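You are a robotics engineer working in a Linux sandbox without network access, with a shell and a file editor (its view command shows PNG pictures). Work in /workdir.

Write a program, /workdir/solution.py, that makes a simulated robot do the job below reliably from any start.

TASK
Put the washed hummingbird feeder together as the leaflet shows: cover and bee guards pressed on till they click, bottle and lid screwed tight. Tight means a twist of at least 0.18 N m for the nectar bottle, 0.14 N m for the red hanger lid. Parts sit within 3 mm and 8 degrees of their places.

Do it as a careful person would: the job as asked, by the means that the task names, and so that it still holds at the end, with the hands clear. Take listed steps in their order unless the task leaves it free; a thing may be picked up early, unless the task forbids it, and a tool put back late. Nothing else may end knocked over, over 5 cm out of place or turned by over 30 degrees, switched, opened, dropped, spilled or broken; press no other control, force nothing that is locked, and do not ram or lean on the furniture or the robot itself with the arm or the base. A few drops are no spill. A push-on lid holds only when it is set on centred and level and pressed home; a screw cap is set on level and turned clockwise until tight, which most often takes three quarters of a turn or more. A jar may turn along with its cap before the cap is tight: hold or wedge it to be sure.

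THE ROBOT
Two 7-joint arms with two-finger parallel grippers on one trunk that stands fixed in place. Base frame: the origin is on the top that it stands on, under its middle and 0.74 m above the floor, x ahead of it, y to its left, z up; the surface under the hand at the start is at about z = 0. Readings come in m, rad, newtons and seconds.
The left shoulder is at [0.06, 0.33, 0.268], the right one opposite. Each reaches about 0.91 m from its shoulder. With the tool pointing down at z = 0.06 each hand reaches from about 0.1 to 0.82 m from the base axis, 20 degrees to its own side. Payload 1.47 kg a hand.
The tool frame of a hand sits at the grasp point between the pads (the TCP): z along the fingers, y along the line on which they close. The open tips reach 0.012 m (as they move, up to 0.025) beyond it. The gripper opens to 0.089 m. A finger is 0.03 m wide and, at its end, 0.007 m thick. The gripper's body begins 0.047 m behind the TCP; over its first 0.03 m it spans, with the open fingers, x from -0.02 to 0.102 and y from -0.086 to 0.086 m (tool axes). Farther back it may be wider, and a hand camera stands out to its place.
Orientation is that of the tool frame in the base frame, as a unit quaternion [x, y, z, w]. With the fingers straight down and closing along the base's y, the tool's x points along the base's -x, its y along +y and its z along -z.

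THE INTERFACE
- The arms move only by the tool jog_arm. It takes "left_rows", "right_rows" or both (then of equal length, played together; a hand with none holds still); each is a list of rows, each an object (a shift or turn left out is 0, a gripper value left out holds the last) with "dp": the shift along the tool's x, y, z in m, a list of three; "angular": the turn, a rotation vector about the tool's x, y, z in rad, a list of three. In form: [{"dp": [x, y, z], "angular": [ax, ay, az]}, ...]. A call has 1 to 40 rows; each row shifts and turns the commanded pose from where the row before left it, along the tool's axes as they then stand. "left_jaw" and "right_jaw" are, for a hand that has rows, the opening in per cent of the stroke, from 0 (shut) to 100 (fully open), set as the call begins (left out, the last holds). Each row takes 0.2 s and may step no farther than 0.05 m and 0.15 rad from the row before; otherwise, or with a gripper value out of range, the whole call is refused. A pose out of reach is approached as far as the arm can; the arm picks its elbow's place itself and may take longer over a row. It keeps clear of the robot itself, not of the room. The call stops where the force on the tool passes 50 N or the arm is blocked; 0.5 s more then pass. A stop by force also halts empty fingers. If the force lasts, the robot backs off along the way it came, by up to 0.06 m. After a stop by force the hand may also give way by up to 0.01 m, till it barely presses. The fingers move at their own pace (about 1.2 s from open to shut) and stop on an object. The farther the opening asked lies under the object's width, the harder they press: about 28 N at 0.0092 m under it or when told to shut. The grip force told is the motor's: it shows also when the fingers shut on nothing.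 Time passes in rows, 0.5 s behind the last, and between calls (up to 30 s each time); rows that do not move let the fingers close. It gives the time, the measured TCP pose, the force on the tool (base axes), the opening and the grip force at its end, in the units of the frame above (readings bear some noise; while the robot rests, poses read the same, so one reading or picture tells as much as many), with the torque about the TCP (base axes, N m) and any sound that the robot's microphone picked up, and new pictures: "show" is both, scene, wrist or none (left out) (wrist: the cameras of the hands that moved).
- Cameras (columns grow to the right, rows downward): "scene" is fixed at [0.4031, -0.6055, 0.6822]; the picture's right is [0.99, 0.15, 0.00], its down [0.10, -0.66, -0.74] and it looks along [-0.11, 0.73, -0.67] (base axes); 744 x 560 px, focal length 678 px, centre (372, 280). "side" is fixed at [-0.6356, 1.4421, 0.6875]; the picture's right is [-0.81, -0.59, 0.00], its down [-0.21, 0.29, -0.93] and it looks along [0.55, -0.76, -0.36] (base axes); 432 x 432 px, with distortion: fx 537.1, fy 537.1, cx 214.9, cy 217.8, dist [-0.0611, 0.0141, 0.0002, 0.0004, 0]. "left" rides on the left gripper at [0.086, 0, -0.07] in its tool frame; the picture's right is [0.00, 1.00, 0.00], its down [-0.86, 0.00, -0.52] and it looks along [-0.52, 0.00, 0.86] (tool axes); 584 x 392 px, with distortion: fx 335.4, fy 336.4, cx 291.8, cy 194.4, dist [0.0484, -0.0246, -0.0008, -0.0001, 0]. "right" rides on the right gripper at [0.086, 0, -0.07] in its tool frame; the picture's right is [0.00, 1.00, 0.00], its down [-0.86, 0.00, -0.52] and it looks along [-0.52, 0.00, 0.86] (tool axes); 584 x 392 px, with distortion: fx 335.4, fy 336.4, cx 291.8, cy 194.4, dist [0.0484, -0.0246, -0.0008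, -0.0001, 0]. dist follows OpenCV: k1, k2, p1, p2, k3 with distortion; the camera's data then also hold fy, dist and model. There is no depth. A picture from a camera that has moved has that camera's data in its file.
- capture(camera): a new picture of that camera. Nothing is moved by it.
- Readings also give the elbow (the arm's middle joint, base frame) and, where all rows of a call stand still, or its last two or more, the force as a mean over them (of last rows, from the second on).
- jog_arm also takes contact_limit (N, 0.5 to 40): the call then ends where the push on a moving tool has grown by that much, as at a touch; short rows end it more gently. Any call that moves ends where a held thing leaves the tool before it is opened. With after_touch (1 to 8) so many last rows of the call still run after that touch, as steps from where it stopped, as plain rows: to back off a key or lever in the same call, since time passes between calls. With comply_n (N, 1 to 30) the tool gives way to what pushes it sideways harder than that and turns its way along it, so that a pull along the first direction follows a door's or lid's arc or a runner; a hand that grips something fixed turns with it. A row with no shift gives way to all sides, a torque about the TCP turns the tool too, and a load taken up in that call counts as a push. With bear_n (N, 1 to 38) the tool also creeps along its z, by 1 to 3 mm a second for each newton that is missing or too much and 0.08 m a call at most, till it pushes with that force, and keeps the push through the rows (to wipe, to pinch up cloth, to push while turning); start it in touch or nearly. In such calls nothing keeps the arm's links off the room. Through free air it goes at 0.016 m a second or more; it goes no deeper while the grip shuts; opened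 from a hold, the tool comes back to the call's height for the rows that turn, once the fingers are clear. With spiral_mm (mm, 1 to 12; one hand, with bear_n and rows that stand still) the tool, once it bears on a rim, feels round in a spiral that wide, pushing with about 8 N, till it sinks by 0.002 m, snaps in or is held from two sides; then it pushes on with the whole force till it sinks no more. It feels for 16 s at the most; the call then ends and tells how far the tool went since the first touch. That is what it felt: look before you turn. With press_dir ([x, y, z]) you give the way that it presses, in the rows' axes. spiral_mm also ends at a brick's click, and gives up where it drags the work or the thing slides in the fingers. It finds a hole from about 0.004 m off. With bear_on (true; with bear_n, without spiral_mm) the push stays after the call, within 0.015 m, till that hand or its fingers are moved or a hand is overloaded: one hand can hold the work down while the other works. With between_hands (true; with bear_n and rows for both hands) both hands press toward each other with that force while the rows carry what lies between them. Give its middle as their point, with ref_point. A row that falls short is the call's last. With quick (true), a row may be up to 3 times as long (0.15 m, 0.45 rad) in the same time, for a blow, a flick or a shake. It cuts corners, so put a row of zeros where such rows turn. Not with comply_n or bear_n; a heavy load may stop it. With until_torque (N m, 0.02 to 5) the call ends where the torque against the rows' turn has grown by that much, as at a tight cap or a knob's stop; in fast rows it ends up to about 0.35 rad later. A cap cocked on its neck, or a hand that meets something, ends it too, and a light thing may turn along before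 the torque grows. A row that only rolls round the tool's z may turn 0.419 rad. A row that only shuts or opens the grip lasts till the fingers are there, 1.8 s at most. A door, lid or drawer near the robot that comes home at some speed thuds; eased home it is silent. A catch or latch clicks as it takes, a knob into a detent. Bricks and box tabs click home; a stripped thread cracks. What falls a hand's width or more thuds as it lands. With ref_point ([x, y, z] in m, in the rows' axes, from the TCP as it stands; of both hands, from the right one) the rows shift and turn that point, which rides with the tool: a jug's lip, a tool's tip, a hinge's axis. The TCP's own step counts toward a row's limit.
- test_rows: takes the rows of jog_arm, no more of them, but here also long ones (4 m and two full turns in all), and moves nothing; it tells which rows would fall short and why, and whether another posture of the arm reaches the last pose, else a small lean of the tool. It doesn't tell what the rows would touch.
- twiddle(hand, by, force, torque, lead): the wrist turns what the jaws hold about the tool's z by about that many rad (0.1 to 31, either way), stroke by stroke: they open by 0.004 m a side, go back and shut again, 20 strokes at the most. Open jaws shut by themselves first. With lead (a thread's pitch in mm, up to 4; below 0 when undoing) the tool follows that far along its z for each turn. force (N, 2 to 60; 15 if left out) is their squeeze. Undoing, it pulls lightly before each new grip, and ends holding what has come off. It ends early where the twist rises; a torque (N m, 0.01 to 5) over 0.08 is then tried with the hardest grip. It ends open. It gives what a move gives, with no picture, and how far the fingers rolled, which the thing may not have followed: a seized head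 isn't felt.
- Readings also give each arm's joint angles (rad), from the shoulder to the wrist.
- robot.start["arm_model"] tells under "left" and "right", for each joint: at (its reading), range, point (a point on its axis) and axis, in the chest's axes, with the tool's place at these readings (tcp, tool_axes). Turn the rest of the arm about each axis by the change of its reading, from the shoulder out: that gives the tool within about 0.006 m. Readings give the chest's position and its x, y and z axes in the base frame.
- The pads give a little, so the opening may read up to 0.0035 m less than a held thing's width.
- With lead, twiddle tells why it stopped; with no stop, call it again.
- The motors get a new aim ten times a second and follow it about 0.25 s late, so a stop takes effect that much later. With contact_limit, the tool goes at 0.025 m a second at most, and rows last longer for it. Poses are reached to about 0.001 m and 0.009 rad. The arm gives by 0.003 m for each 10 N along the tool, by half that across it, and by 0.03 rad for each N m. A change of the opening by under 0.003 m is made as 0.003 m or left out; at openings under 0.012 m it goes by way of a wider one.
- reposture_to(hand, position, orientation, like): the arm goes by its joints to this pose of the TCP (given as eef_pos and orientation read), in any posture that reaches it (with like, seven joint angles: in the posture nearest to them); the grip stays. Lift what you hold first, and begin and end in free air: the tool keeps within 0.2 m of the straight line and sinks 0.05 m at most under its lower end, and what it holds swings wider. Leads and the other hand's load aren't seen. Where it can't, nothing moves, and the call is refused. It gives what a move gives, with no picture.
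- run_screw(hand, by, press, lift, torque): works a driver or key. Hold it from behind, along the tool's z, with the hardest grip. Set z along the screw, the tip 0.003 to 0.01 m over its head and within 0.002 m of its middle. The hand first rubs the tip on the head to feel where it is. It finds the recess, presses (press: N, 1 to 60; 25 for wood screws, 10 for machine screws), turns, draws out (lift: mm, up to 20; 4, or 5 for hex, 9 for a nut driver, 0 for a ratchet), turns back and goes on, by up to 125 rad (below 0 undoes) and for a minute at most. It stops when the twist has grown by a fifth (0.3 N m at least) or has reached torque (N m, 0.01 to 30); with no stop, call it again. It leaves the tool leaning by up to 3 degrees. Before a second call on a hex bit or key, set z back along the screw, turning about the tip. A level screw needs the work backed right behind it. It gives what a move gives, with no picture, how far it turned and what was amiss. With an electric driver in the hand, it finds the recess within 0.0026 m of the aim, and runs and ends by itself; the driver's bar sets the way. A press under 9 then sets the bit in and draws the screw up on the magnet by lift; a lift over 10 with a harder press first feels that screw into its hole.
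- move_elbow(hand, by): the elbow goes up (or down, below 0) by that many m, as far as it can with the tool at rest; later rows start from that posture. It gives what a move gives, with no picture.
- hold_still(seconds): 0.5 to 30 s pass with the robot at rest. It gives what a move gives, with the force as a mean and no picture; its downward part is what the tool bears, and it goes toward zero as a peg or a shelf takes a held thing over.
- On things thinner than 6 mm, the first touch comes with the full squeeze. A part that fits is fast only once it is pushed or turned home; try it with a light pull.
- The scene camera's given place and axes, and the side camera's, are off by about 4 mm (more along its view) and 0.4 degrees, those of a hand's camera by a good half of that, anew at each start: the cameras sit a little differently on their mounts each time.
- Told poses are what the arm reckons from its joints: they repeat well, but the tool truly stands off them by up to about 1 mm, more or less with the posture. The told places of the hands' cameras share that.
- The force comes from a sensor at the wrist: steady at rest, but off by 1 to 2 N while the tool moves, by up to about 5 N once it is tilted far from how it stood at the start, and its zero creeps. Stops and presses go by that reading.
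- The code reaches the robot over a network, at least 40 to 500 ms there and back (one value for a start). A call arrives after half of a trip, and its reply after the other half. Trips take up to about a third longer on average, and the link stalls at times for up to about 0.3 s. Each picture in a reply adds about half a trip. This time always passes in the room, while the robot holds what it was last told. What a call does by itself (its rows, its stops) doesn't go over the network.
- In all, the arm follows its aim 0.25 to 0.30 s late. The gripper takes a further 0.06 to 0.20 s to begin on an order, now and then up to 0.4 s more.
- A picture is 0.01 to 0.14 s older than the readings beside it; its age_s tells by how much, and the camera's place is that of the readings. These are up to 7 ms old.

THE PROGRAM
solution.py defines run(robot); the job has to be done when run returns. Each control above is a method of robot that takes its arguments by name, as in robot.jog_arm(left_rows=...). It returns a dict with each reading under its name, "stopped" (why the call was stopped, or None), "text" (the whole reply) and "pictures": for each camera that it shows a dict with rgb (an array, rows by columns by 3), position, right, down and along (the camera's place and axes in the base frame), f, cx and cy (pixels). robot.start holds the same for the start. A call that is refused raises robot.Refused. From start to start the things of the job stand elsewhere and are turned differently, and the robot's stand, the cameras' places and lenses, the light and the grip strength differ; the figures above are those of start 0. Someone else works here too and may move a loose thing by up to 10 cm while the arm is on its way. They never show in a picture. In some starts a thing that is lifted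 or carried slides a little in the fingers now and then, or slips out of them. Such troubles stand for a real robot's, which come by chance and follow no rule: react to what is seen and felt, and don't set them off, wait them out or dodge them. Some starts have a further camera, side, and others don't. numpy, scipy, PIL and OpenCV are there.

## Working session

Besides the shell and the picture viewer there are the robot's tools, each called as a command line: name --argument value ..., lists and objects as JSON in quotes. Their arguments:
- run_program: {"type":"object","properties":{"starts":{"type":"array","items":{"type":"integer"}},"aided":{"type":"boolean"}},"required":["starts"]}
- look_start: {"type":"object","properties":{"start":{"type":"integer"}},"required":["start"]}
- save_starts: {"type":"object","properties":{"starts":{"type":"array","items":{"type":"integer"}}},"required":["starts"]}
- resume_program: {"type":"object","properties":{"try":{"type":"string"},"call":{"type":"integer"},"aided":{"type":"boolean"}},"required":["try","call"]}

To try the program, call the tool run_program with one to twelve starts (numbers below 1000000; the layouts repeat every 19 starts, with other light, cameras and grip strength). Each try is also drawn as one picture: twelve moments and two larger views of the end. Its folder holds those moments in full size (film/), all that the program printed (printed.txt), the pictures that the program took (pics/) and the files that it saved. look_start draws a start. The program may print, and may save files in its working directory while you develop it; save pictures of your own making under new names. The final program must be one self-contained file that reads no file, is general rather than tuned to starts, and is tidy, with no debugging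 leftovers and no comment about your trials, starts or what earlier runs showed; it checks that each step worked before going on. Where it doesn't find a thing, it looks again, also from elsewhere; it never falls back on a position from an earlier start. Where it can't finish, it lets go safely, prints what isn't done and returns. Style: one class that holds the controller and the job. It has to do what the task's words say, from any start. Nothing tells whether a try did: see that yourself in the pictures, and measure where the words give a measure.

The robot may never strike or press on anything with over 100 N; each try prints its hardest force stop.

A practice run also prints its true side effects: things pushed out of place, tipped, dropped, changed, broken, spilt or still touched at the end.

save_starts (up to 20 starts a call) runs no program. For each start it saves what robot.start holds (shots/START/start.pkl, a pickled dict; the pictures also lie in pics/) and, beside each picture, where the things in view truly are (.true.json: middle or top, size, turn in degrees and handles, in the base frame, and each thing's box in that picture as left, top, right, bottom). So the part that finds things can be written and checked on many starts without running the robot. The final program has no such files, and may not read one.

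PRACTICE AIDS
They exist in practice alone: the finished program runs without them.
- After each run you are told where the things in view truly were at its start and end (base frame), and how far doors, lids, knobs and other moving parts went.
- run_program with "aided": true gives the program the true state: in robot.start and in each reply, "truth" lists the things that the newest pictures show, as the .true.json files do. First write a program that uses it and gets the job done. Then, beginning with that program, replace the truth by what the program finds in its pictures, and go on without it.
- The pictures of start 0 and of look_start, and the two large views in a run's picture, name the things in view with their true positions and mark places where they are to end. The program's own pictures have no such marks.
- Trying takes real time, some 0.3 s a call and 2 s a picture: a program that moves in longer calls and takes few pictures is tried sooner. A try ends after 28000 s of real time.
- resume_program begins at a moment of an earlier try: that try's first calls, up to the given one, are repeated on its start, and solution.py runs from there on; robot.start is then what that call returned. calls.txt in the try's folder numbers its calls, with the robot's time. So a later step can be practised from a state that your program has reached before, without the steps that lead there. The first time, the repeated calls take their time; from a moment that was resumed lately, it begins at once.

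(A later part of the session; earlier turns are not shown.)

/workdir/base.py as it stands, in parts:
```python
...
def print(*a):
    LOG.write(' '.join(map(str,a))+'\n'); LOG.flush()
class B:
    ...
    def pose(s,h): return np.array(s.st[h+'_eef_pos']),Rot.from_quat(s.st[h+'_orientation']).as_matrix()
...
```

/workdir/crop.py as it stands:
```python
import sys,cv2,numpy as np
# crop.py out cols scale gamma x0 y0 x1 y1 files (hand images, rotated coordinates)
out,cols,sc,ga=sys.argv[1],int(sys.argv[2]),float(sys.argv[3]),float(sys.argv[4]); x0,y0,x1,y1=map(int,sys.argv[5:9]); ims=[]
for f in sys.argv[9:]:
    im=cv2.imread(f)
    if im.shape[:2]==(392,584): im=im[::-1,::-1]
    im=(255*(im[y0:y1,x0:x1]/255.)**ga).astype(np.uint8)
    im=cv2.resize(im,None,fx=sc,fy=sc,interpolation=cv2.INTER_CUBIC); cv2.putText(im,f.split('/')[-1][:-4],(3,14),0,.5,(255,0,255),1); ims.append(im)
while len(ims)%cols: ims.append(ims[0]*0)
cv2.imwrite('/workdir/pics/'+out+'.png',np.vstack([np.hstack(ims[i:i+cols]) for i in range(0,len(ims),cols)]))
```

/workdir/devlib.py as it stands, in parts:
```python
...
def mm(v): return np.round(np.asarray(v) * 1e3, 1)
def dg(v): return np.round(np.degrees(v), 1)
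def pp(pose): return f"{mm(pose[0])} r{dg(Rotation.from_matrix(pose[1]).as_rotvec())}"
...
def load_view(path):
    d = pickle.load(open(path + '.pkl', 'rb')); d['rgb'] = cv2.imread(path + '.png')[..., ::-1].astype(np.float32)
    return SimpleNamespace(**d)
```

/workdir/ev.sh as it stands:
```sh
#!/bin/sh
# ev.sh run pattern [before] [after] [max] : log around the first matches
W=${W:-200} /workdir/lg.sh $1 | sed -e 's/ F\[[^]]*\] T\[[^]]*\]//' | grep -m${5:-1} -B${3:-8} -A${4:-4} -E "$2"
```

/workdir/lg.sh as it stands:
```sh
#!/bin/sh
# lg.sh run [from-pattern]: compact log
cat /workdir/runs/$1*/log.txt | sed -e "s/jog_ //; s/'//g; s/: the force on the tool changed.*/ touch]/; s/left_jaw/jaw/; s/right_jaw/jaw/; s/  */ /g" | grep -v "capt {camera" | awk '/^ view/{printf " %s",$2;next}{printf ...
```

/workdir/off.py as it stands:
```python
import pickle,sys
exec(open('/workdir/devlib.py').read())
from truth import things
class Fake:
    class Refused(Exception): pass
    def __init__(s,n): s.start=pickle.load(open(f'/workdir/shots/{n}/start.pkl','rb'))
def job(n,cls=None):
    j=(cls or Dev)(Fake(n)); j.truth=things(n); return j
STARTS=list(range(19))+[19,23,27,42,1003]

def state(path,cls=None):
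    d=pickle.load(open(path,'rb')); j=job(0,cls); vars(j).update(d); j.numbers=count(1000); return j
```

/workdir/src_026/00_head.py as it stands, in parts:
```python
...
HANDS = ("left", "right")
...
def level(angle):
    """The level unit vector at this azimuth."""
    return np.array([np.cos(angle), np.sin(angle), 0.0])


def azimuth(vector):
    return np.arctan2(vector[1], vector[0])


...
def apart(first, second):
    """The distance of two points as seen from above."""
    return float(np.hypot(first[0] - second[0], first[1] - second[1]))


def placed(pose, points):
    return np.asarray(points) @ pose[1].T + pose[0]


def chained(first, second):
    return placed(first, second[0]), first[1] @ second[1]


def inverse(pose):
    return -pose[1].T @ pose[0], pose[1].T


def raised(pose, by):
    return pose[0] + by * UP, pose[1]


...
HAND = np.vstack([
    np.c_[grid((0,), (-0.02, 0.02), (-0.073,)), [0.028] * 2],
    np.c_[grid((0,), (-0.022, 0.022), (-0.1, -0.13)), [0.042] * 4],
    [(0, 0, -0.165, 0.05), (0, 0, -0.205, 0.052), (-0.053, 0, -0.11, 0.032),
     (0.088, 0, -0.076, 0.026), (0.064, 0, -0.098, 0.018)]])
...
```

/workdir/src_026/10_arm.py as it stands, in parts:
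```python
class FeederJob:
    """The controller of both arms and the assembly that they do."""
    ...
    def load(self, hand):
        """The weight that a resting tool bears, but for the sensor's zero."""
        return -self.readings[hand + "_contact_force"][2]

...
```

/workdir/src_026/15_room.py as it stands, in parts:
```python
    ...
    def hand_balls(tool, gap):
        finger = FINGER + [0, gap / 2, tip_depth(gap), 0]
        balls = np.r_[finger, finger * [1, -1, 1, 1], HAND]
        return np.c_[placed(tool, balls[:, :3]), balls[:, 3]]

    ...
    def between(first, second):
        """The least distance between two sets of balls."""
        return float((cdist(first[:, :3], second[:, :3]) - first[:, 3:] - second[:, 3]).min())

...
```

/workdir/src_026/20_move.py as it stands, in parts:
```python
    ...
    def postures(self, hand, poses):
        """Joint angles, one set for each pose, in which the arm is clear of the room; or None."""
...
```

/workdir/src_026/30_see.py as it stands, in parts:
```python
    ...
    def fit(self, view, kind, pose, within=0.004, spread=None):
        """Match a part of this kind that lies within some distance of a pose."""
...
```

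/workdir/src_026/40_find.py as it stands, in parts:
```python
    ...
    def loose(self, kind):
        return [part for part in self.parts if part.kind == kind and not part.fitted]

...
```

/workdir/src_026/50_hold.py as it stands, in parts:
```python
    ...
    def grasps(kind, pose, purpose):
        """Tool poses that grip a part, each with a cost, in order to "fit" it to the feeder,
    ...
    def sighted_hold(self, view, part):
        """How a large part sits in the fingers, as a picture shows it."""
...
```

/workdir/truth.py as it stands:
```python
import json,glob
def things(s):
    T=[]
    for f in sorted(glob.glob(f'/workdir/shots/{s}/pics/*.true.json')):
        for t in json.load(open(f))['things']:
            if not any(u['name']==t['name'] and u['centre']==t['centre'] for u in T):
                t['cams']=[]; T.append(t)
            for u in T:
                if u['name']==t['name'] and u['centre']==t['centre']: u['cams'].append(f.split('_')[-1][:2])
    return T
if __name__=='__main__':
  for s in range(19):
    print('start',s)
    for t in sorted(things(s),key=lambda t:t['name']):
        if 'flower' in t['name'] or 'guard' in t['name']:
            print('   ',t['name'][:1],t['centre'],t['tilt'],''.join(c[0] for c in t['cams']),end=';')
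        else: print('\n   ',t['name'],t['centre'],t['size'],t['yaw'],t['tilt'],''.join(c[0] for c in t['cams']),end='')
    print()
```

```bash
cd /workdir && ./ev.sh 026_start203 "does not go" 16 14 1 | cut -c1-190; echo; ./ev.sh 026_start208 "does not go" 30 10 1 | cut -c1-190
```

```text
 inhand flower steady 0.75
 hold flower [105. 156.2 60.1] r[-0.2 -0.1 26.2] true-own [ 0. 0.8 -0.1] yaw -172.0 tilt 0
147 t285 repo l [346.1 165.2 500.2] yaw-39 z[-0.1 -0.1] gap88.8/0.0 q[ 0.5 -0.33 0.02 1.57 0.01 1.9 -0.16] 
148 t287 repo r [473.6 1.1 115.7] yaw-100 z[-0.2 0. ] gap30.4/16.2 q[ 0.68 0.33 -0. 1.96 0. 0.86 2.41] 
149 t288 r [473.5 1.2 115.7] yaw-100 z[-0.2 0. ] gap30.4/16.3  v054
 inhand flower steady 0.25
 hold flower [473.4 1. 88.2] r[ 0. 0.2 -45.8] true-own [ 0.6 4. -4.2] yaw 116.0 tilt 2
 feeder cover [480.3 40.7 22. ] r[ 0. 0. -10.2] true-own [-0.3 0.3 -0. ] yaw 35.0 tilt 0
150 t290 r [473.2 0.3 88.3] yaw-100 z[-0.2 0. ] gap30.4/16.3 
151 t292 {contact_limit: 2.5} r [473.7 0.6 84. ] yaw-100 z[-0.2 0. ] gap30.4/16.4 ["stopped in row 4 (right hand) touch]
152 t293 {contact_limit: 2.5} r [473.7 0.7 84. ] yaw-100 z[-0.2 0. ] gap30.4/16.1 ["stopped in row 2 (right hand) touch]
153 t295 {press_dir: [-0.00025382054887194755, -0.0028160090815793244, 0.9999960028260024], bear_n: 5} r [473.8 1.1 83.9] yaw-100 z[0.1 0.1] gap30.4/15.7 
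154 t296 {contact_limit: 2.5} r [473.6 1. 83.9] yaw-100 z[-0.2 0. ] gap30.4/16.4 ["stopped in row 2 (right hand) touch]
155 t313 {press_dir: [-0.00025382054887194755, -0.0028160090815793244, 0.9999960028260024], bear_n: 8, spiral_mm: 3} r [474.8 1.1 77.5] yaw-99 z[0.2 0.1] gap30.4/
156 t314 {contact_limit: 2.5} r [474.6 -0.1 77.3] yaw-100 z[ 0.2 -0.1] gap30.4/16.0 ["stopped in row 2 (right hand) touch]
157 t317 r [474.1 -1.9 97. ] yaw-100 z[ 0.2 -0.1] gap30.4/16.1 
## Setback in placing flower 4 of 4: the flower does not go into its place
158 t319 r [474.3 -1.9 157.5] yaw-100 z[ 0.2 -0.1] gap30.4/16.2 
159 t320 repo r [480.1 -99.8 87.5] yaw-88 z[0.2 0.1] gap30.4/16.2 q[ 0.55 0.23 -0.05 2.19 0.02 0.71 2.02] 
160 t321 r [480.1 -99.7 87.4] yaw-88 z[0.2 0. ] gap30.4/16.1  v055
 inhand flower steady -0.00
 hold flower [480.2 -99.9 59.9] r[ 0.1 -0.1 -33.7] true-own [-0.2 2.9 -9.9] yaw 132.0 tilt 30
161 t323 r [480.1 -99.3 47.9] yaw-88 z[0.2 0. ] gap30.4/15.4 
162 t325 {contact_limit: 3} r [479.9 -99.7 30.6] yaw-88 z[0.2 0. ] gap30.4/15.6 ["stopped in row 11 (right hand) touch]
163 t327 {jaw: 51.74} r [479.9 -99.7 30.6] yaw-88 z[0.2 0. ] gap46.0/0.0 
164 t328 r [ 479.5 -100.1 90.9] yaw-88 z[0.2 0. ] gap46.0/0.2 
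165 t330 {jaw: 100.0} r [ 479.6 -100. 90.7] yaw-88 z[0.2 0. ] gap88.8/0.1 
166 t331 r [480. -99.4 87. ] yaw-88 z[0.2 0. ] gap88.8/0.0  v056
 measure flower [ 480.7 -104.8 0. ] r[ 0. 0. -34.3] true-own [0.3 0.8 0. ] yaw 128.0 tilt 0
167 t333 {jaw: 51.74} r [ 481.2 -104.9 86.9] yaw-88 z[-0.2 -0.4] gap46.4/0.0 
168 t335 r [ 480.1 -104.4 50. ] yaw-88 z[-0. 0.2] gap46.4/0.0  v057

516 t1040 r [ 422. -210.6 85.4] yaw10 z[34.6 6.2] gap80.3/0.1 
517 t1044 {contact_limit: 6} r [ 421.9 -210.7 33.7] yaw10 z[34.6 6.2] gap80.3/0.1 
518 t1046 {jaw: 0.0} r [ 421.9 -210.7 33.8] yaw10 z[34.6 6.2] gap56.0/26.7 
519 t1048 r [ 421.9 -210.7 33.8] yaw10 z[34.6 6.2] gap56.0/27.4  v165
520 t1050 r [ 421.6 -210.8 114. ] yaw10 z[34.6 6.2] gap56.0/26.8  v166
 inhand bottle d [ 0.5 -0. -1.9] [ 0. 1.1 -0. ] q0.89 seen0.46
 hold bottle [ 504.3 -196. 109.9] r[ 8. -90.8 7.9] true-own [ 0.9 -0.2 -0.9] yaw -3.0 tilt 90
521 t1053 repo r [497.1 -33.5 108.9] yaw-10 z[ 7.5 20.6] gap56.0/26.9 q[0.17 0.23 0.39 2.26 0.43 0.39 0.35] 
522 t1055 repo r [494.3 112.5 129.3] yaw-26 z[-21.6 26.7] gap56.0/26.5 q[0.45 0.66 0.19 1.5 0.59 1.12 0.66] 
523 t1057 repo r [397.3 184.4 155.5] yaw-15 z[-44.3 12. ] gap56.0/27.4 q[0.68 1.1 0.04 0.74 0.73 1.85 0.97] 
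524 t1058 r [397.6 184.4 155.8] yaw-15 z[-44.3 12.2] gap56.0/26.9  v167
 inhand bottle d [-0. -0. -0.2] [ 0. 0.4 -0. ] q0.90 seen0.46
 hold bottle [392.3 186.4 72. ] r[ 0.3 -0.3 -14.9] true-own [-0.9 -0.2 -1. ] yaw -15.0 tilt 1
 feeder cover [329. 202.5 22. ] r[0. 0. 5.9] true-own [-0. 0.5 0. ] yaw -39.0 tilt 0
525 t1060 repo r [334.8 201. 206.5] yaw-15 z[-44.4 12.1] gap56.0/27.2 q[0.76 0.83 0.05 1.08 0.76 1.74 0.99] 
526 t1061 repo r [334.6 200.7 156.3] yaw-15 z[-44.4 12.2] gap56.0/27.2 q[0.76 0.88 0.05 1.14 0.75 1.66 0.92] 
527 t1063 r [334.4 200.2 155.8] yaw-15 z[-44.5 12.1] gap56.0/26.8  v168
 inhand bottle d [-0.5 -0.1 -3.9] [-0.1 -3.9 0.1] q0.80 seen0.45
 hold bottle [331.4 201.5 74.7] r[ 0.6 3.8 -14.9] true-own [-7. 1.6 -3.6] yaw -15.0 tilt 1
528 t1064 r [326.5 202.7 152.7] yaw-15 z[-42.1 11.5] gap56.0/26.9  v169
 inhand bottle d [-0. -0. 0.3] [-0.1 -0.1 0.1] q0.85 seen0.45
 hold bottle [328.6 202.5 71.4] r[ -0.2 0.1 -15.1] true-own [-6.7 1.3 -3.4] yaw -15.0 tilt 2
529 t1066 r [326.6 202.6 140.8] yaw-15 z[-42. 11.6] gap56.0/27.1 
530 t1068 {contact_limit: 2.5} r [326.7 202.6 135.9] yaw-15 z[-42.1 11.6] gap56.0/27.0 ["stopped in row 4 (right hand) touch]
531 t1069 {contact_limit: 2.5} r [326.8 202.6 135.8] yaw-15 z[-42.1 11.6] gap56.0/27.1 ["stopped in row 3 (right hand) touch]
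532 t1071 {press_dir: [0.7622257943267514, 0.006221859680270003, 0.6472813352206841], bear_n: 5} r [327. 202.8 135.8] yaw-15 z[-42.2 11.5] gap56.0/27.0 
533 t1072 {contact_limit: 2.5} r [326.9 202.8 135.8] yaw-15 z[-42.1 11.6] gap56.0/27.2 ["stopped in row 3 (right hand) touch]
534 t1090 {press_dir: [0.7622257943267514, 0.006221859680270003, 0.6472813352206841], bear_n: 8, spiral_mm: 3} r [327.3 205. 135.1] yaw-14 z[-42.7 10.9] gap56.0
535 t1091 {contact_limit: 2.5} r [327.4 204. 135.3] yaw-14 z[-42.4 11.2] gap56.0/26.8 ["stopped in row 3 (right hand) touch]
536 t1094 r [329.2 203.5 155.2] yaw-14 z[-42.3 11.2] gap56.0/27.1 
## Setback in placing bottle 1 of 1: the bottle does not go into its place
537 t1096 r [328. 203.5 215.7] yaw-15 z[-42. 11.5] gap56.0/27.0 
538 t1097 repo r [327.5 203.6 265.5] yaw-15 z[-41.9 11.7] gap56.0/27.0 q[0.75 0.75 0.1 1.03 0.7 1.77 1.09] 
539 t1099 repo r [386.6 209.5 154.3] yaw-10 z[-20.8 21.2] gap56.0/26.8 q[0.83 0.58 0.04 1.53 0.61 1.07 0.66] 
540 t1100 repo r [431.4 142.1 95.5] yaw15 z[ 5.4 22.7] gap56.0/26.6 q[0.87 0.42 0.02 2.03 0.5 0.35 0.22] 
541 t1103 repo r [428.4 48.9 107. ] yaw41 z[28.2 24.2] gap56.0/26.6 q[ 0.92 0.24 -0.01 2.53 0.37 -0.36 -0.2 ] 
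542 t1104 r [428.3 48.9 106.8] yaw41 z[28.2 24.2] gap56.0/27.0  v170
 inhand bottle d [0.4 0.3 4. ] [ 0.1 3.6 -0.1] q0.88 seen0.46
 hold bottle [492.4 103.5 106.2] r[ 32.7 -89.3 30.8] true-own [ 0.3 0.7 -0.8] yaw -137.0 tilt 92
543 t1106 r [428.2 48.9 47.4] yaw41 z[28.2 24.2] gap56.0/27.0 
544 t1109 {contact_limit: 3} r [428.6 49.3 34.7] yaw41 z[28.2 24.2] gap56.0/26.9 ["stopped in row 9 (right hand) touch]
```

```bash
cd /workdir && ./ev.sh 026_start208 "guard slipped" 8 60 1 | cut -c1-170
```

```text
237 t514 l [464.6 -82. 49.2] yaw-183 z[0. 0.2] gap30.0/0.1 
238 t516 {contact_limit: 6} l [464.5 -82.2 26.4] yaw-183 z[0. 0.2] gap30.0/0.0 
239 t518 {jaw: 0.0} l [464.6 -82.2 26.5] yaw-183 z[0. 0.2] gap14.8/27.9 
240 t519 l [464.5 -82.2 26.5] yaw-183 z[0. 0.2] gap14.8/28.2  v087
241 t522 l [464.3 -82.6 86.3] yaw-183 z[0. 0.2] gap14.8/28.0  v088
 inhand guard steady 0.17
 hold guard [464.5 -82.5 59.8] r[-0. -0. 0.5] true-own [-0.5 0.5 0.2] yaw 9.0 tilt 0
 FORGET guard [464.7 -82.2 0. ] r[0. 0. 0.5]
## Setback in placing guard 2 of 4: the guard slipped out of the left hand
242 t526 {jaw: 17.1} l [448.1 39.6 129. ] yaw-90 z[ 0.2 -0. ] gap14.8/0.1 [heard: thud]
243 t528 repo r [ 58.9 -788.9 414.1] yaw-54 z[ 0.2 -0.2] gap88.8/0.0 q[-1.49 -0.02 -0.08 1.53 0. 1.63 -0.64] 
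244 t530 repo r [-104.7 -614.6 299.9] yaw-96 z[-0.1 -0.1] gap88.8/0.1 q[-2.03 -0.52 -0.05 2.32 -0.03 1.34 -0.39] 
245 t532 repo l [ 257. -155.2 108. ] yaw-115 z[-20.4 -26.4] gap14.8/0.1 q[ 0.97 0.27 0.05 2.17 0.96 0.71 -1.7 ] 
REFUSED reposture_to it found no way there; nothing moved [ 1.39 0.36 0. 2.21 1.95 0.61 -2.48] [ 0.09 -0.236 0.088]
246 t534 repo l [ 169.3 -209. 102.3] yaw-120 z[-24.1 -34.7] gap14.8/0.1 q[ 1.15 0.31 0.06 2.19 1.44 0.65 -2.08] 
REFUSED reposture_to it found no way there; nothing moved [ 1.39 0.36 0. 2.21 1.95 0.61 -2.48] [ 0.09 -0.236 0.088]
247 t535 repo l [ 128.2 -225.3 96.2] yaw-120 z[-24.4 -38. ] gap14.8/0.1 q[ 1.23 0.34 0.07 2.2 1.7 0.62 -2.29] 
REFUSED reposture_to it found no way there; nothing moved [ 1.39 0.36 0. 2.21 1.95 0.61 -2.48] [ 0.09 -0.236 0.088]
248 t536 repo l [ 108.7 -231.5 92.4] yaw-120 z[-24. -39.4] gap14.8/0.1 q[ 1.25 0.35 0.1 2.2 1.82 0.59 -2.39] 
REFUSED reposture_to it found no way there; nothing moved [ 1.39 0.36 0. 2.21 1.95 0.61 -2.48] [ 0.09 -0.236 0.088]
## Setback in placing guard 2 of 4: it found no way there; nothing moved
249 t538 {jaw: 30.15} l [ 108.5 -231.6 92.5] yaw-120 z[-24.1 -39.4] gap26.8/0.1 
250 t540 l [ 108.7 -230.9 152.5] yaw-120 z[-24. -39.4] gap26.8/0.2 
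251 t543 repo l [425. -35.5 234.2] yaw-94 z[ -3.7 -42.2] gap26.8/0.0 q[ 0.79 -0.03 -0.23 2.26 1.1 0.82 -1.81] 
252 t546 repo l [483.9 337.6 268.5] yaw-56 z[ 12.1 -23.6] gap26.8/0.1 q[-0.29 -0.28 0.04 2.29 0.55 1.08 -1.45] 
253 t548 repo l [224.5 615.4 300.1] yaw-2 z[0.2 0.1] gap26.8/0.0 q[-1.03 -0.52 -0.02 2.31 -0. 1.34 -1.08] 
254 t550 repo r [ 149.2 -596.7 328.5] yaw-53 z[ 1.3 -3.7] gap88.8/0.1 q[-1.16 -0.74 -0.06 2.39 -0.04 1.42 -0.28] 
255 t552 repo r [ 274.4 -421. 344.2] yaw-11 z[ 7.1 -2.6] gap88.8/0.1 q[-0.38 -0.97 -0.02 2.47 -0.01 1.51 -0.2 ] 
256 t554 repo r [ 230.6 -249.3 348.7] yaw32 z[10.1 5.2] gap88.8/0.1 q[ 0.47 -1.19 -0.01 2.54 -0.01 1.59 -0.09] 
257 t556 repo r [ 101.4 -187.9 341.5] yaw74 z[ 4.2 14.2] gap88.8/0.0 q[ 1.25 -1.42 0.01 2.62 0.02 1.68 -0.03] 
258 t557 r [ 101.8 -187.9 341.7] yaw74 z[ 4.2 14.2] gap88.8/0.1  v089
## Setback in placing guard 2 of 4: the guard is out of reach
259 t559 {jaw: 43.64} l [225.3 615.1 299.9] yaw-2 z[0.1 0.1] gap38.7/0.2 
260 t561 repo r [ 277.3 -166.3 242.7] yaw74 z[5.5 4.7] gap88.8/0.1 q[ 0.63 -0.85 0. 2.71 0.02 1.16 -0.66] 
261 t563 repo r [ 366.5 -322.6 86.7] yaw75 z[0.1 0.1] gap88.8/0.0 q[ 0.03 -0.3 -0. 2.8 0. 0.63 -1.29] 
262 t564 r [ 366.5 -322.2 86.9] yaw75 z[0.3 0. ] gap88.8/0.1  v090
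 measure guard [ 367.1 -322.2 0. ] r[ 0. 0. -0.8] true-own [-0.1 0.2 0. ] yaw -80.0 tilt 0
263 t567 {jaw: 33.75} r [ 367.3 -321.9 86.7] yaw75 z[-0.2 -0.1] gap29.6/0.1 
264 t569 r [ 367. -322.2 53.3] yaw75 z[-0.3 -0. ] gap29.6/0.1  v091
265 t570 r [ 367.4 -322.2 49.1] yaw78 z[-0.1 -0.1] gap29.6/0.1 
266 t572 {contact_limit: 6} r [ 367.4 -322.2 25.9] yaw78 z[-0.1 -0.1] gap29.6/0.0 
267 t574 {jaw: 0.0} r [ 367.4 -322.2 25.9] yaw78 z[-0.1 -0.1] gap14.8/27.5 
268 t575 r [ 367.4 -322.2 25.9] yaw78 z[-0.1 -0.1] gap14.8/28.1  v092
269 t578 r [ 366.8 -322.2 86.6] yaw78 z[-0.1 -0.1] gap14.8/27.7  v093
 inhand guard steady 0.54
 hold guard [ 367. -322.1 60.7] r[-0. -0.1 3.3] true-own [-0. 0.1 -0.7] yaw -80.0 tilt 0
270 t580 repo r [463.8 -64.9 126.7] yaw87 z[ 0.2 -0. ] gap14.8/28.1 q[ 0.56 0.17 0.02 2.14 -0.01 0.83 -0.93] 
271 t582 repo r [321.1 238.6 114.3] yaw-264 z[-0.1 -0.2] gap14.8/27.7 q[ 1.12 0.64 0.03 1.47 -0.02 1.04 -0.52] 
272 t584 r [320.7 239.1 113.9] yaw-264 z[-0.1 -0.2] gap14.8/28.0  v094
 inhand guard steady 0.28
 hold guard [320.9 239.2 88. ] r[-0.2 -0. 21.5] true-own [-0.9 -0.2 0. ] yaw -58.0 tilt 0
 feeder cover [325.2 198.6 22. ] r[0. 0. 6.2] true-own [-0.2 0.4 0. ] yaw -39.0 tilt 0
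273 t586 r [320.6 239. 87.1] yaw-264 z[-0.1 -0.2] gap14.8/27.8 
274 t589 {contact_limit: 2.5} r [320.7 239.2 72.9] yaw-264 z[-0.1 -0.2] gap14.8/28.1 ["stopped in row 9 (right hand) touch]
275 t590 {jaw: 27.0} r [320.7 239.2 72.8] yaw-264 z[-0.1 -0.2] gap23.7/0.1 
 attach guard [320.8 239.3 45.4] r[ 0. 0. 21.5] true-own [ 0.2 -0.3 1.6] yaw -55.0 tilt 0
276 t591 {jaw: 27.0} r [320.7 239.2 72.8] yaw-264 z[-0.1 -0.2] gap23.7/0.0 
277 t592 r [320.7 239.3 89.5] yaw-264 z[-0.2 0.2] gap24.1/0.1 
278 t593 r [320.5 238.8 81. ] yaw-264 z[0.2 0.2] gap23.7/0.1 
279 t595 r [320.9 239.5 75.8] yaw-264 z[0.2 0.2] gap24.1/0.2 
280 t596 {jaw: 0.0} r [321. 239.4 75.6] yaw-264 z[-0.3 -0. ] gap14.8/27.9 
281 t598 {bear_n: 18} r [322.1 242.5 73.8] yaw-264 z[0.2 0.4] gap14.8/27.8 [heard: snap]
282 t600 {jaw: 27.0} r [322. 242.3 73.9] yaw-264 z[0.2 0.4] gap23.7/0.1 
283 t602 r [321.2 240.1 129.6] yaw-264 z[-0.2 -0.1] gap23.7/0.0 
284 t604 {jaw: 100.0} r [321.1 240.2 129.3] yaw-264 z[-0.2 -0.1] gap88.8/0.0 
285 t606 r [321.1 240.2 129.3] yaw-264 z[-0.2 -0.1] gap88.8/0.0  v095
 feeder cover [326. 201.6 22. ] r[0. 0. 5.7] true-own [-0. -0.6 0. ] yaw -39.0 tilt 0
286 t609 repo r [ 595.6 -145. 204.4] yaw46 z[ 0.2 -0.7] gap88.8/0.0 q[ 0.29 0.34 0.05 1.67 -0.03 1.13 -0.45] 
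287 t610 repo r [ 497. -556.5 259.5] yaw-4 z[-0.7 -0.7] gap88.8/0.0 q[-0.44 0.06 -0.03 1.88 -0.01 1.21 -0.39] 
```

```bash
cd /workdir && ls runs/026_start208/state*; cat > t19.py <<'E'
exec(open('off.py').read())
j=state('runs/026_start208/state248.pkl')
def tool(p,yaw,zx,zy):
    z=np.array([np.radians(zx),np.radians(zy),0]);z[2]=-np.sqrt(1-z@z)
    y=level(np.radians(yaw)-np.pi/2);y=y-z*(y@z);y/=np.linalg.norm(y)
    return np.array(p)/1e3,np.c_[np.cross(y,z),y,z]
for name,a in dict(refused=([90,-233.3,88.1],-120,-23.6,-40.5),ok=([108.7,-231.5,92.4],-120,-24,-39.4),jogstop=([88,-234.5,63],-120,-23.4,-40.6),jogok=([89.3,-235.5,27.1],-115,-19.9,-42.5),jogstop2=([89,-235.4,31.2],-115,-20,-42.5)).items():
    t=tool(*a);b=j.hand_balls(t,.03);d=(cdist(b[:,:3],j.stand[:,:3])-b[:,3:]-j.stand[:,3])
    print(name,mm(d.min(1)[-len(HAND):]),mm(d.min(1)[:-len(HAND)].min()), t[1][:,0])
g=[p for p in j.loose('guard') if p.pose[0][0]<.12][0];print(pp(g.pose))
R=[]
for cost,t in j.grasps('guard',g.pose,'move'):
    poses=[raised(t,.06),raised(t,.02),t]
    hs=[j.hand_balls(p,.03) for p in poses]
    room=min(j.room(b,[g]) for b in hs);st=min(j.between(b[-len(HAND):],j.stand) for b in hs)
    if st>.005: R.append((int(cost*50),int(dg(azimuth(-t[1][:,1])-np.pi/2)),mm(room),mm(st),[bool(j.postures(h,poses)) for h in HANDS]))
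for r in sorted(R):print(r)
E
python3 t19.py
```

```text
runs/026_start208/state163.pkl
runs/026_start208/state241.pkl
runs/026_start208/state248.pkl
runs/026_start208/state258.pkl
runs/026_start208/state294.pkl
runs/026_start208/state320.pkl
runs/026_start208/state536.pkl
runs/026_start208/state675.pkl
refused [ 70.8  76.4  79.9 104.7  85.3  94.6 105.2 111.3 104.   30.2  69.2] 9.2 [-0.2875 -0.498   0.8181]
ok [ 81.4  83.4  89.9 114.7  91.7 108.3 122.3 130.8 117.9  36.3  76.4] 20.3 [-0.2966 -0.5137  0.8051]
jogstop [ 68.   73.9  76.7 101.9  82.4  85.1  93.2  96.3 102.4  27.2  66.7] 5.9 [-0.2877 -0.4983  0.8179]
jogok [ 68.   71.4  77.3 101.9  80.6  73.1  73.6  69.4 100.   26.2  65.1] 6.7 [-0.2425 -0.52    0.8191]
jogstop2 [ 68.2  71.7  77.2 102.2  80.6  73.3  74.4  70.8  98.9  26.1  65.6] 6.1 [-0.242  -0.519   0.8198]
[  84.7 -245.5    0. ] r[ 0.   0.  -0.3]
(55, -195, np.float64(-11.8), np.float64(7.1), [True, False])
(55, -180, np.float64(-2.8), np.float64(12.6), [True, False])
(55, -165, np.float64(-1.7), np.float64(17.5), [True, False])
(55, -150, np.float64(-1.2), np.float64(21.4), [True, False])
(55, -135, np.float64(1.1), np.float64(24.3), [True, False])
(55, -120, np.float64(5.2), np.float64(26.1), [True, False])
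(55, -105, np.float64(9.4), np.float64(26.6), [False, False])
(55, -90, np.float64(4.4), np.float64(10.4), [False, False])
(55, -60, np.float64(-1.5), np.float64(8.6), [False, False])
(55, -45, np.float64(-1.5), np.float64(16.7), [False, False])
(55, -30, np.float64(-3.6), np.float64(11.7), [True, False])
(55, -15, np.float64(-13.9), np.float64(6.1), [True, False])
```

```bash
cd /workdir && cat t15.py; cat holds.py | head -30; python3 crop.py a 3 1.3 1.0 100 0 484 392 runs/026_start208/v166.png runs/026_start208/v167.png runs/026_start208/v168.png
```

```text
exec(open('/workdir/off.py').read())
import glob
for f in sorted(glob.glob('runs/02[2-9]*/v*.hold')):
    h=pickle.load(open(f,'rb'))
    if h[0]!='bottle': continue
    v=load_view(f[:-5]); j=job(0)
    T=[t for t in v.truth if 'bottle' in t['name']]
    if not T: continue
    c=placed(inverse(v.tool),T[0]['centre'])
    own=SimpleNamespace(**{**vars(v),'camera':chained(inverse(v.tool),v.camera)})
    part=SimpleNamespace(kind='bottle',in_hand=h[1])
    a=j.fit(own,'bottle',h[1],0.003,[0.01, 0.0005, 0.01, 0.005, 0.15, 0.005]); b=FeederJob.sighted_hold(j,v,part)
    def e(p): 
        d=c-placed(p,[0,0,.056]); ax=p[1][:,2]; return f"ax{d@ax*1e3:5.1f} lat{d@np.cross([0,1,0],ax)*1e3:5.1f} y{d[1]*1e3:4.1f} t{np.degrees(np.arccos(chained(v.tool,p)[1][2,2])):5.1f}"
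    print(f[5:-5].ljust(18),'T',str(T[0]['tilt']).rjust(3),'| prior',e(h[1]),'| local',e(a.pose),f'q{a.quality:.2f}','| best',e(b.pose),f'q{b.quality:.2f}')
import sys,re,glob,numpy as np
for d in sorted(glob.glob(f'/workdir/runs/{sys.argv[1]}*')):
    out=[]
    for l in open(d+'/log.txt'):
        m=re.match(r'\s+hold (\w+) .*true-own \[(.*?)\] yaw (\S+) tilt (\S+)',l)
        if m:
            e=np.array(m[2].split(),float); 
            if np.abs(e[:2]).max()>1.6 or abs(e[2])>(4 if m[1]=='perch' else 1.6) or (3<float(m[4])<85): out.append(f'{m[1]}{e}t{m[4]}')
        if l.startswith('##') and 'slip' in l: out.append(l.strip())
    print(d[14:],out)
```

View /workdir/pics/a.png

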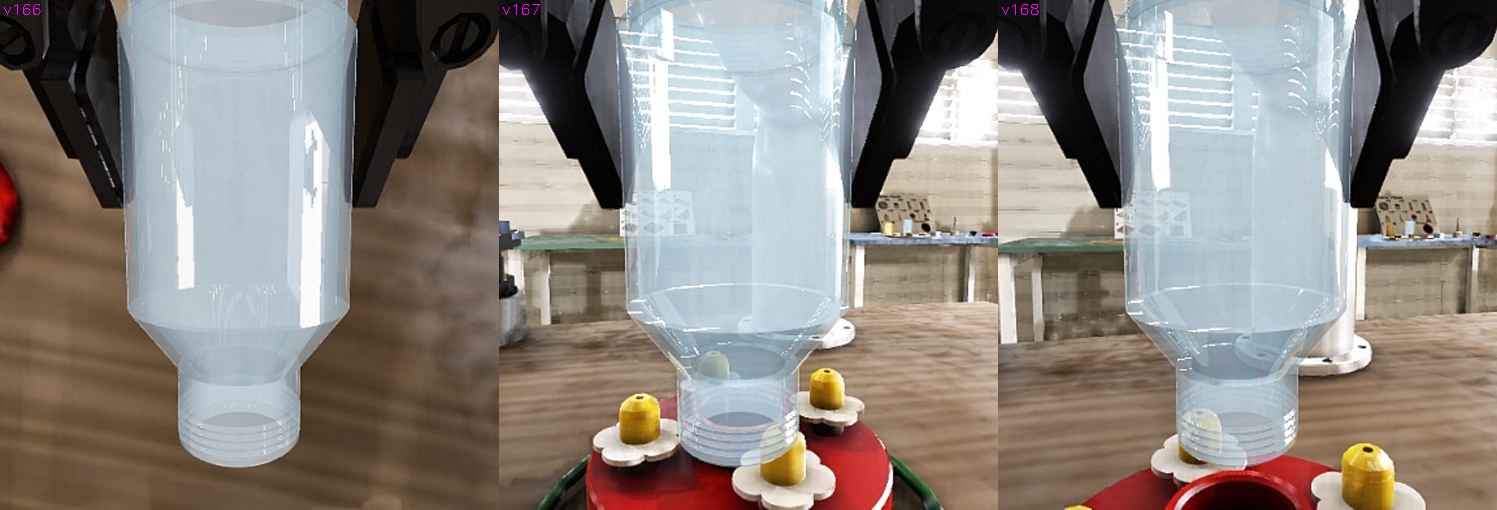

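```bash
cd /workdir && cat > t15.py <<'E'
exec(open('/workdir/off.py').read())
import glob
j=job(0)
for f in sorted(glob.glob('runs/02[2-9]*/v*.hold')):
    h=pickle.load(open(f,'rb'))
    if h[0]!='bottle': continue
    v=load_view(f[:-5])
    T=[t for t in v.truth if 'bottle' in t['name']]
    if not T: continue
    c=placed(inverse(v.tool),T[0]['centre'])
    own=SimpleNamespace(**{**vars(v),'camera':chained(inverse(v.tool),v.camera)})
    part=SimpleNamespace(kind='bottle',in_hand=h[1])
    k=j.fit(own,'bottle',h[1],0.001,[0.0001]*3+[0.001]*3)
    a=j.fit(own,'bottle',h[1],0.003,[0.01, 0.0005, 0.01, 0.005, 0.15, 0.005]); b=FeederJob.sighted_hold(j,v,part)
    def e(p): 
        d=c-placed(p,[0,0,.056]); ax=p[1][:,2]; return np.array([d@ax*1e3,d@np.cross([0,1,0],ax)*1e3]),f"ax{d@ax*1e3:5.1f} lat{d@np.cross([0,1,0],ax)*1e3:5.1f} t{np.degrees(np.arccos(chained(v.tool,p)[1][2,2])):5.1f}"
    if max(np.abs(e(p)[0]).max() for p in (h[1],a.pose,b.pose))>2:
        print(f[5:-5].ljust(18),'T',str(T[0]['tilt']).rjust(3),'| prior',e(h[1])[1],f'q{k.quality:.2f}','| local',e(a.pose)[1],f'q{a.quality:.2f}','| best',e(b.pose)[1],f'q{b.quality:.2f}')
    else: print(f'[{k.quality:.2f} {a.quality:.2f}]',end='')
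E
python3 t15.py
```

```text
[0.80 0.93][0.74 0.73][0.77 0.78][0.79 0.93][0.93 0.93][0.94 0.99][0.89 0.88][0.81 0.91][0.76 0.85][0.88 0.93][0.88 0.88][0.86 0.94][0.82 0.89][0.89 0.88][0.79 0.85][0.90 0.92][0.96 0.95][0.72 0.83][0.88 0.87]022_start5/v093    T  90 | prior ax -0.1 lat -0.2 t 90.0 q0.75 | local ax -0.1 lat -2.0 t 93.0 q0.84 | best ax -0.1 lat -2.0 t 93.0 q0.84
022_start5/v094    T   4 | prior ax -0.1 lat -2.4 t  0.1 q0.57 | local ax -0.9 lat  0.3 t  1.6 q0.78 | best ax -0.9 lat  0.3 t  1.6 q0.78
[0.90 0.87][0.73 0.95][0.95 0.96][0.84 0.96][0.80 0.79][0.79 0.81][0.69 0.95][0.95 0.94][0.84 0.96]022_start9/v096    T   6 | prior ax -2.2 lat  3.3 t  0.1 q0.39 | local ax -1.6 lat  1.4 t  4.8 q0.80 | best ax -1.6 lat  1.4 t  4.8 q0.80
[0.94 0.91][0.72 0.82][0.93 0.93][0.89 0.85][0.79 0.97][0.66 0.70]025_start102/v082  T   3 | prior ax -0.2 lat -1.3 t  0.2 q0.61 | local ax  0.5 lat -3.6 t  1.5 q0.65 | best ax  0.5 lat -3.6 t  1.5 q0.65
025_start102/v083  T  88 | prior ax -5.5 lat -3.4 t 89.8 q0.32 | local ax -4.7 lat  1.6 t 82.4 q0.58 | best ax -3.9 lat -0.0 t 94.0 q0.79
025_start102/v087  T 105 | prior ax -3.9 lat-12.4 t 90.0 q0.23 | local ax -3.1 lat -9.0 t 92.4 q0.34 | best ax -0.5 lat  0.4 t105.4 q0.86
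025_start102/v088  T  10 | prior ax -0.6 lat -4.2 t  0.1 q0.40 | local ax -2.6 lat -0.3 t  8.3 q0.74 | best ax -2.6 lat -0.3 t  8.3 q0.74
025_start102/v119  T  90 | prior ax -2.2 lat  0.8 t 89.8 q0.58 | local ax -1.5 lat  0.7 t 92.5 q0.74 | best ax -1.5 lat  0.7 t 92.5 q0.74
025_start102/v123  T 109 | prior ax 16.8 lat-15.1 t 89.8 q0.24 | local ax 10.1 lat-15.0 t 90.5 q0.48 | best ax -2.5 lat -2.8 t111.1 q0.78
025_start102/v124  T  30 | prior ax  0.5 lat -6.6 t  0.3 q0.11 | local ax  2.4 lat-11.8 t 10.9 q0.37 | best ax  2.4 lat-11.8 t 10.9 q0.37
025_start102/v189  T  29 | prior ax -0.1 lat -6.8 t  0.1 q0.10 | local ax  2.5 lat -9.2 t 11.1 q0.35 | best ax  2.5 lat -9.2 t 11.1 q0.35
025_start102/v296  T 118 | prior ax  0.1 lat -7.0 t 90.0 q0.09 | local ax -1.5 lat  1.3 t 90.0 q0.11 | best ax  3.6 lat -0.5 t103.6 q0.36
025_start102/v300  T 105 | prior ax -3.3 lat-11.2 t 89.8 q0.32 | local ax -1.4 lat -6.0 t 89.9 q0.38 | best ax -3.5 lat -0.3 t110.2 q0.81
025_start102/v301  T  26 | prior ax -0.1 lat-10.0 t  0.2 q0.20 | local ax -2.3 lat -8.5 t  7.9 q0.46 | best ax -7.1 lat -4.4 t 22.3 q0.70
025_start102/v402  T  93 | prior ax -6.8 lat -3.8 t 89.8 q0.55 | local ax -7.3 lat -3.1 t 91.9 q0.57 | best ax -0.3 lat  0.3 t 93.7 q0.79
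[0.77 0.90][0.73 0.88][0.93 0.96][0.80 0.77][0.80 0.75][0.75 0.94][0.89 0.89][0.86 0.96][0.80 0.83][0.81 0.82][0.76 0.86][0.85 0.85][0.80 0.85]025_start12/v097   T  90 | prior ax -0.2 lat -0.1 t 90.0 q0.74 | local ax  1.0 lat  3.0 t 87.2 q0.83 | best ax  1.0 lat  3.0 t 87.2 q0.83
025_start12/v098   T  93 | prior ax -0.2 lat  3.1 t 89.9 q0.76 | local ax -1.2 lat  0.2 t 92.2 q0.89 | best ax -1.2 lat  0.2 t 92.2 q0.89
[0.88 0.96][0.75 0.85][0.75 0.83][0.76 0.88][0.87 0.94][0.88 0.88][0.84 0.88]025_start16/v108   T   1 | prior ax -1.6 lat  2.5 t  0.2 q0.64 | local ax -0.4 lat  0.4 t  0.3 q0.92 | best ax -0.4 lat  0.4 t  0.3 q0.92
[0.90 0.88][0.74 0.91][0.88 0.96][0.95 0.95][0.82 0.92]026_start201/v119  T   1 | prior ax -1.2 lat  1.5 t  0.1 q0.74 | local ax -1.7 lat  2.0 t  0.2 q0.73 | best ax -1.7 lat  2.0 t  0.2 q0.73
026_start201/v120  T   1 | prior ax -1.4 lat  1.6 t  0.2 q0.53 | local ax  0.2 lat -3.0 t  3.8 q0.68 | best ax  0.2 lat -3.0 t  3.8 q0.68
[0.66 0.94][0.95 0.95][0.88 0.95]026_start202/v142  T   4 | prior ax -4.5 lat  1.1 t  0.1 q0.69 | local ax -1.0 lat  0.2 t  2.3 q0.85 | best ax -1.0 lat  0.2 t  2.3 q0.85
[0.93 0.92][0.84 0.94][0.73 0.78][0.88 0.88][0.86 0.88][0.91 0.90][0.79 0.87]026_start204/v096  T   3 | prior ax -5.4 lat  1.3 t  0.2 q0.47 | local ax -1.2 lat  1.4 t  2.2 q0.78 | best ax -1.2 lat  1.4 t  2.2 q0.78
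[0.85 0.80][0.78 0.90][0.86 0.87][0.72 0.79]026_start207/v087  T  90 | prior ax -1.4 lat -0.1 t 90.0 q0.88 | local ax -2.1 lat  0.2 t 91.1 q0.98 | best ax -2.1 lat  0.2 t 91.1 q0.98
[0.83 0.82][0.78 0.83][0.72 0.89][0.88 0.90]026_start208/v168  T   1 | prior ax -1.0 lat  0.6 t  0.2 q0.76 | local ax -4.1 lat  6.9 t  3.8 q0.80 | best ax -4.1 lat  6.9 t  3.8 q0.80
026_start208/v169  T   2 | prior ax -3.6 lat  6.9 t  0.1 q0.84 | local ax -3.5 lat  6.8 t  0.3 q0.85 | best ax -3.5 lat  6.8 t  0.3 q0.85
026_start208/v170  T  92 | prior ax -3.6 lat  7.0 t 90.0 q0.75 | local ax -0.6 lat  0.8 t 93.5 q0.88 | best ax -0.6 lat  0.8 t 93.5 q0.88
[0.82 0.92][0.90 0.93][0.92 0.94][0.81 0.93][0.96 0.95][0.87 0.89][0.75 0.92][0.73 0.77][0.81 0.79][0.78 0.78][0.89 0.91][0.83 0.97]026_start211/v102  T   2 | prior ax -2.3 lat  0.8 t  0.1 q0.78 | local ax -2.1 lat  0.1 t  0.5 q0.79 | best ax -2.1 lat  0.1 t  0.5 q0.79
[0.71 0.81]
```

```bash
cd /workdir && cat > t20.py <<'E'
exec(open('/workdir/off.py').read())
import glob
j=job(0)
for f in sorted(glob.glob('runs/02[5-9]*/v*.hold')):
    h=pickle.load(open(f,'rb'))
    if h[0]!='perch': continue
    v=load_view(f[:-5])
    T=[t for t in v.truth if 'perch' in t['name']]
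    if not T: continue
    own=SimpleNamespace(**{**vars(v),'camera':chained(inverse(v.tool),v.camera)})
    k=j.fit(own,'perch',h[1],0.001,[0.0001]*3+[0.001]*3)
    a=j.fit(own,'perch',h[1],0.003,[0.003] * 3 + [0.05] * 3)
    e=lambda p: apart(chained(v.tool,p)[0],T[0]['centre'])*1e3
    print(f'[{e(h[1]):.1f} q{k.quality:.2f} {e(a.pose):.1f} q{a.quality:.2f}]',end=' ')
E
python3 t20.py
```

```text
[0.5 q0.45 1.1 q0.79] [0.8 q0.69 1.0 q0.70] [0.4 q0.54 0.4 q0.70] [1.0 q0.57 1.1 q0.59] [0.7 q0.50 0.7 q0.70] [0.4 q0.66 0.6 q0.65] [0.1 q0.44 0.1 q0.63] [1.2 q0.60 1.3 q0.61] [0.1 q0.59 0.5 q0.67] [0.5 q0.66 0.5 q0.68] [0.8 q0.45 0.8 q0.70] [0.8 q0.67 0.8 q0.69] [0.8 q0.44 1.0 q0.56] [1.2 q0.59 1.3 q0.58] [0.5 q0.57 1.0 q0.65] [0.7 q0.54 0.6 q0.54] [0.3 q0.43 0.5 q0.66] [1.1 q0.63 1.1 q0.62] [0.6 q0.37 1.1 q0.66] [1.1 q0.60 0.9 q0.63] [1.2 q0.40 1.5 q0.70] [0.9 q0.61 0.9 q0.62] [0.3 q0.49 0.9 q0.66] [0.7 q0.67 0.7 q0.68] [1.0 q0.66 1.2 q0.69] [0.8 q0.68 0.8 q0.70] [1.0 q0.42 1.1 q0.58] [1.3 q0.59 1.4 q0.63] [0.9 q0.50 1.0 q0.73] [0.8 q0.55 1.0 q0.56] [0.6 q0.42 0.7 q0.68] [1.0 q0.57 1.1 q0.57] [1.9 q0.34 1.1 q0.88] [1.0 q0.71 0.9 q0.82] [1.0 q0.38 1.5 q0.66] [2.1 q0.64 2.2 q0.67] [0.9 q0.39 0.7 q0.67] [1.0 q0.63 1.0 q0.64] [0.6 q0.61 0.8 q0.67] [1.0 q0.66 1.1 q0.67] [0.7 q0.63 0.7 q0.68] [1.0 q0.69 1.0 q0.68] [1.7 q0.29 0.4 q0.66] [0.5 q0.60 0.6 q0.63] [0.4 q0.54 1.2 q0.74] [0.4 q0.59 0.5 q0.64] [0.7 q0.34 0.3 q0.61] [0.4 q0.59 0.4 q0.59] 
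```

```bash
cd /workdir && ./ev.sh 026_start208 "^294 t" 0 50 1 | cut -c1-200 | grep -v "repo r"
```

```text
294 t625 repo l [ 139.6 -230.7 106.6] yaw-117 z[-21.5 -42.3] gap38.7/0.1 q[ 1.2 0.32 0.1 2.21 1.86 0.61 -2.43] 
REFUSED reposture_to it found no way there; nothing moved [ 1.39 0.36 0. 2.21 1.95 0.61 -2.48] [ 0.09 -0.236 0.088]
## Setback in placing guard 3 of 4: it found no way there; nothing moved
295 t627 {jaw: 57.03} l [ 138.6 -231. 106.5] yaw-117 z[-21.9 -42.1] gap50.8/0.0 
296 t629 {jaw: 100.0} l [ 138.8 -231. 106.4] yaw-117 z[-21.9 -42.1] gap88.8/0.1 
297 t630 l [ 90.2 -236.5 87.9] yaw-120 z[-23.4 -40.9] gap88.8/0.0  v096
 measure guard [ 83.8 -245.2 0. ] r[ 0. 0. -3.5] true-own [0.2 0.2 0. ] yaw -125.0 tilt 0
298 t633 {jaw: 33.75} l [ 91.7 -234.6 89.7] yaw-120 z[-23.1 -40.6] gap30.0/0.6 
299 t634 l [ 89.3 -234.4 76.4] yaw-120 z[-23.4 -40.4] gap30.0/0.0 ["left hand out of reach, approached as far as the arm can: row 2 (row 2: the arm would meet the
300 t635 l [ 88.6 -235. 73.1] yaw-117 z[-21.3 -42.2] gap30.0/0.0 
301 t639 {contact_limit: 6} l [ 88.1 -235.9 27.9] yaw-117 z[-21.1 -41.8] gap30.0/0.0 
302 t640 {jaw: 0.0} l [ 88.1 -235.9 27.9] yaw-117 z[-21.1 -41.8] gap14.8/28.3 
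303 t642 l [ 88.1 -235.9 27.9] yaw-117 z[-21.1 -41.8] gap14.8/27.7  v098
304 t643 l [ 88.2 -236. 31. ] yaw-117 z[-21.1 -41.8] gap14.8/27.8 ["left hand out of reach, approached as far as the arm can: row 1 (row 1: the arm would meet t
 inhand guard steady 0.67
 hold guard [ 83.7 -244.9 3.1] r[-0. -0. 2.] true-own [ 0.3 0.9 -0.1] yaw -125.0 tilt 0
305 t646 repo l [ 284.5 -191.6 88.6] yaw-119 z[-22.8 -40.9] gap14.8/27.8 q[ 0.96 0.44 -0.03 2.08 1.5 0.86 -2.36] 
306 t647 l [ 284.6 -191.6 88.5] yaw-119 z[-22.7 -41. ] gap14.8/28.6  v100
 inhand guard steady 0.30
 hold guard [ 279.7 -200.3 60.6] r[ 0. 0.1 -0.1] true-own [0.3 0.3 0.4] yaw -124.0 tilt 0
307 t648 l [ 284.9 -190.9 48.1] yaw-119 z[-22.7 -41. ] gap14.8/27.9 
308 t652 {contact_limit: 3} l [ 285. -191.6 27.8] yaw-119 z[-22.7 -41. ] gap14.8/28.0 ["stopped in row 13 (left hand) touch]
309 t653 {jaw: 33.75} l [ 284.9 -191.6 27.7] yaw-119 z[-22.7 -41. ] gap29.6/0.0 
310 t655 l [ 284.4 -191.3 87.2] yaw-119 z[-22.7 -41. ] gap29.6/0.1 
311 t657 repo l [ 248.8 -185.9 71.9] yaw-126 z[-24.6 -16.1] gap29.6/0.2 q[ 1.09 0.48 -0.04 1.93 0.77 0.86 -1.65] 
312 t658 repo l [ 280.5 -200.3 86.7] yaw-120 z[-0. 0.3] gap29.6/0.1 q[ 1.18 0.51 0. 1.77 -0. 0.87 -0.92] 
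313 t660 {jaw: 100.0} l [ 280.4 -200.6 86.8] yaw-120 z[-0.1 0.2] gap88.8/0.0 
314 t662 l [ 280.4 -200.6 86.8] yaw-120 z[-0.1 0.2] gap88.8/0.0  v101
 measure guard [ 280.4 -200.2 0. ] r[0. 0. 5.5] true-own [-0.4 0.2 0. ] yaw -124.0 tilt 0
315 t665 {jaw: 33.75} l [ 280.4 -200.6 86.7] yaw-120 z[-0.1 0.2] gap30.0/0.0 
316 t667 l [ 280. -200.1 53.4] yaw-120 z[-0.1 0.2] gap30.0/0.0  v102
317 t668 l [ 280.2 -200.4 49.3] yaw-123 z[-0.1 0.2] gap30.0/0.1 
318 t671 {contact_limit: 6} l [ 280.2 -200.2 26.4] yaw-123 z[-0.1 0.2] gap30.0/0.0 
319 t672 {jaw: 0.0} l [ 280.2 -200.2 26.4] yaw-123 z[-0.1 0.2] gap14.8/27.7 
320 t674 l [ 280.2 -200.2 26.4] yaw-123 z[-0.1 0.2] gap14.8/27.9  v103
 FORGET guard [ 280.1 -200.6 0. ] r[0. 0. 2.5]
## Setback in placing guard 3 of 4: the guard slipped out of the left hand
321 t677 {jaw: 15.75} l [ 280.1 -200.2 86.3] yaw-123 z[-0.1 0.2] gap14.0/0.2  v104
 NEW FALSE bottle v104 None [444.1 203. 28. ] q0.56 s0.58 c19 blur19
323 t680 repo l [522. 118.1 187.7] yaw-71 z[0.1 0.6] gap14.0/0.5 q[ 0.41 0.17 0.03 1.96 -0.02 1.02 -0.8 ] 
324 t683 repo l [464.2 458. 260.2] yaw-19 z[-0.4 0.4] gap14.0/0.4 q[-0.3 -0.17 0. 2.13 -0.01 1.18 -0.64] 
325 t685 repo l [224.8 615.7 300.1] yaw33 z[ 0.1 -0.1] gap14.0/0.6 q[-1.05 -0.51 -0. 2.31 0. 1.34 -0.48] 
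329 t692 r [ 252.7 -224.5 356. ] yaw29 z[25.1 13.8] gap88.8/0.0  v105
 NEW true guard v105 right [ 465.2 -110.9 9.5] q0.95 s1.00 c39 blur6
332 t700 r [ 453.8 -108.5 87.9] yaw-15 z[ 45.3 -12.4] gap88.8/0.1  v106
 measure guard [ 465.6 -112.1 14.5] r[ -3.4 -180. -0. ] true-own [ -0.6 0.1 -14.5] yaw -83.0 tilt 180
```

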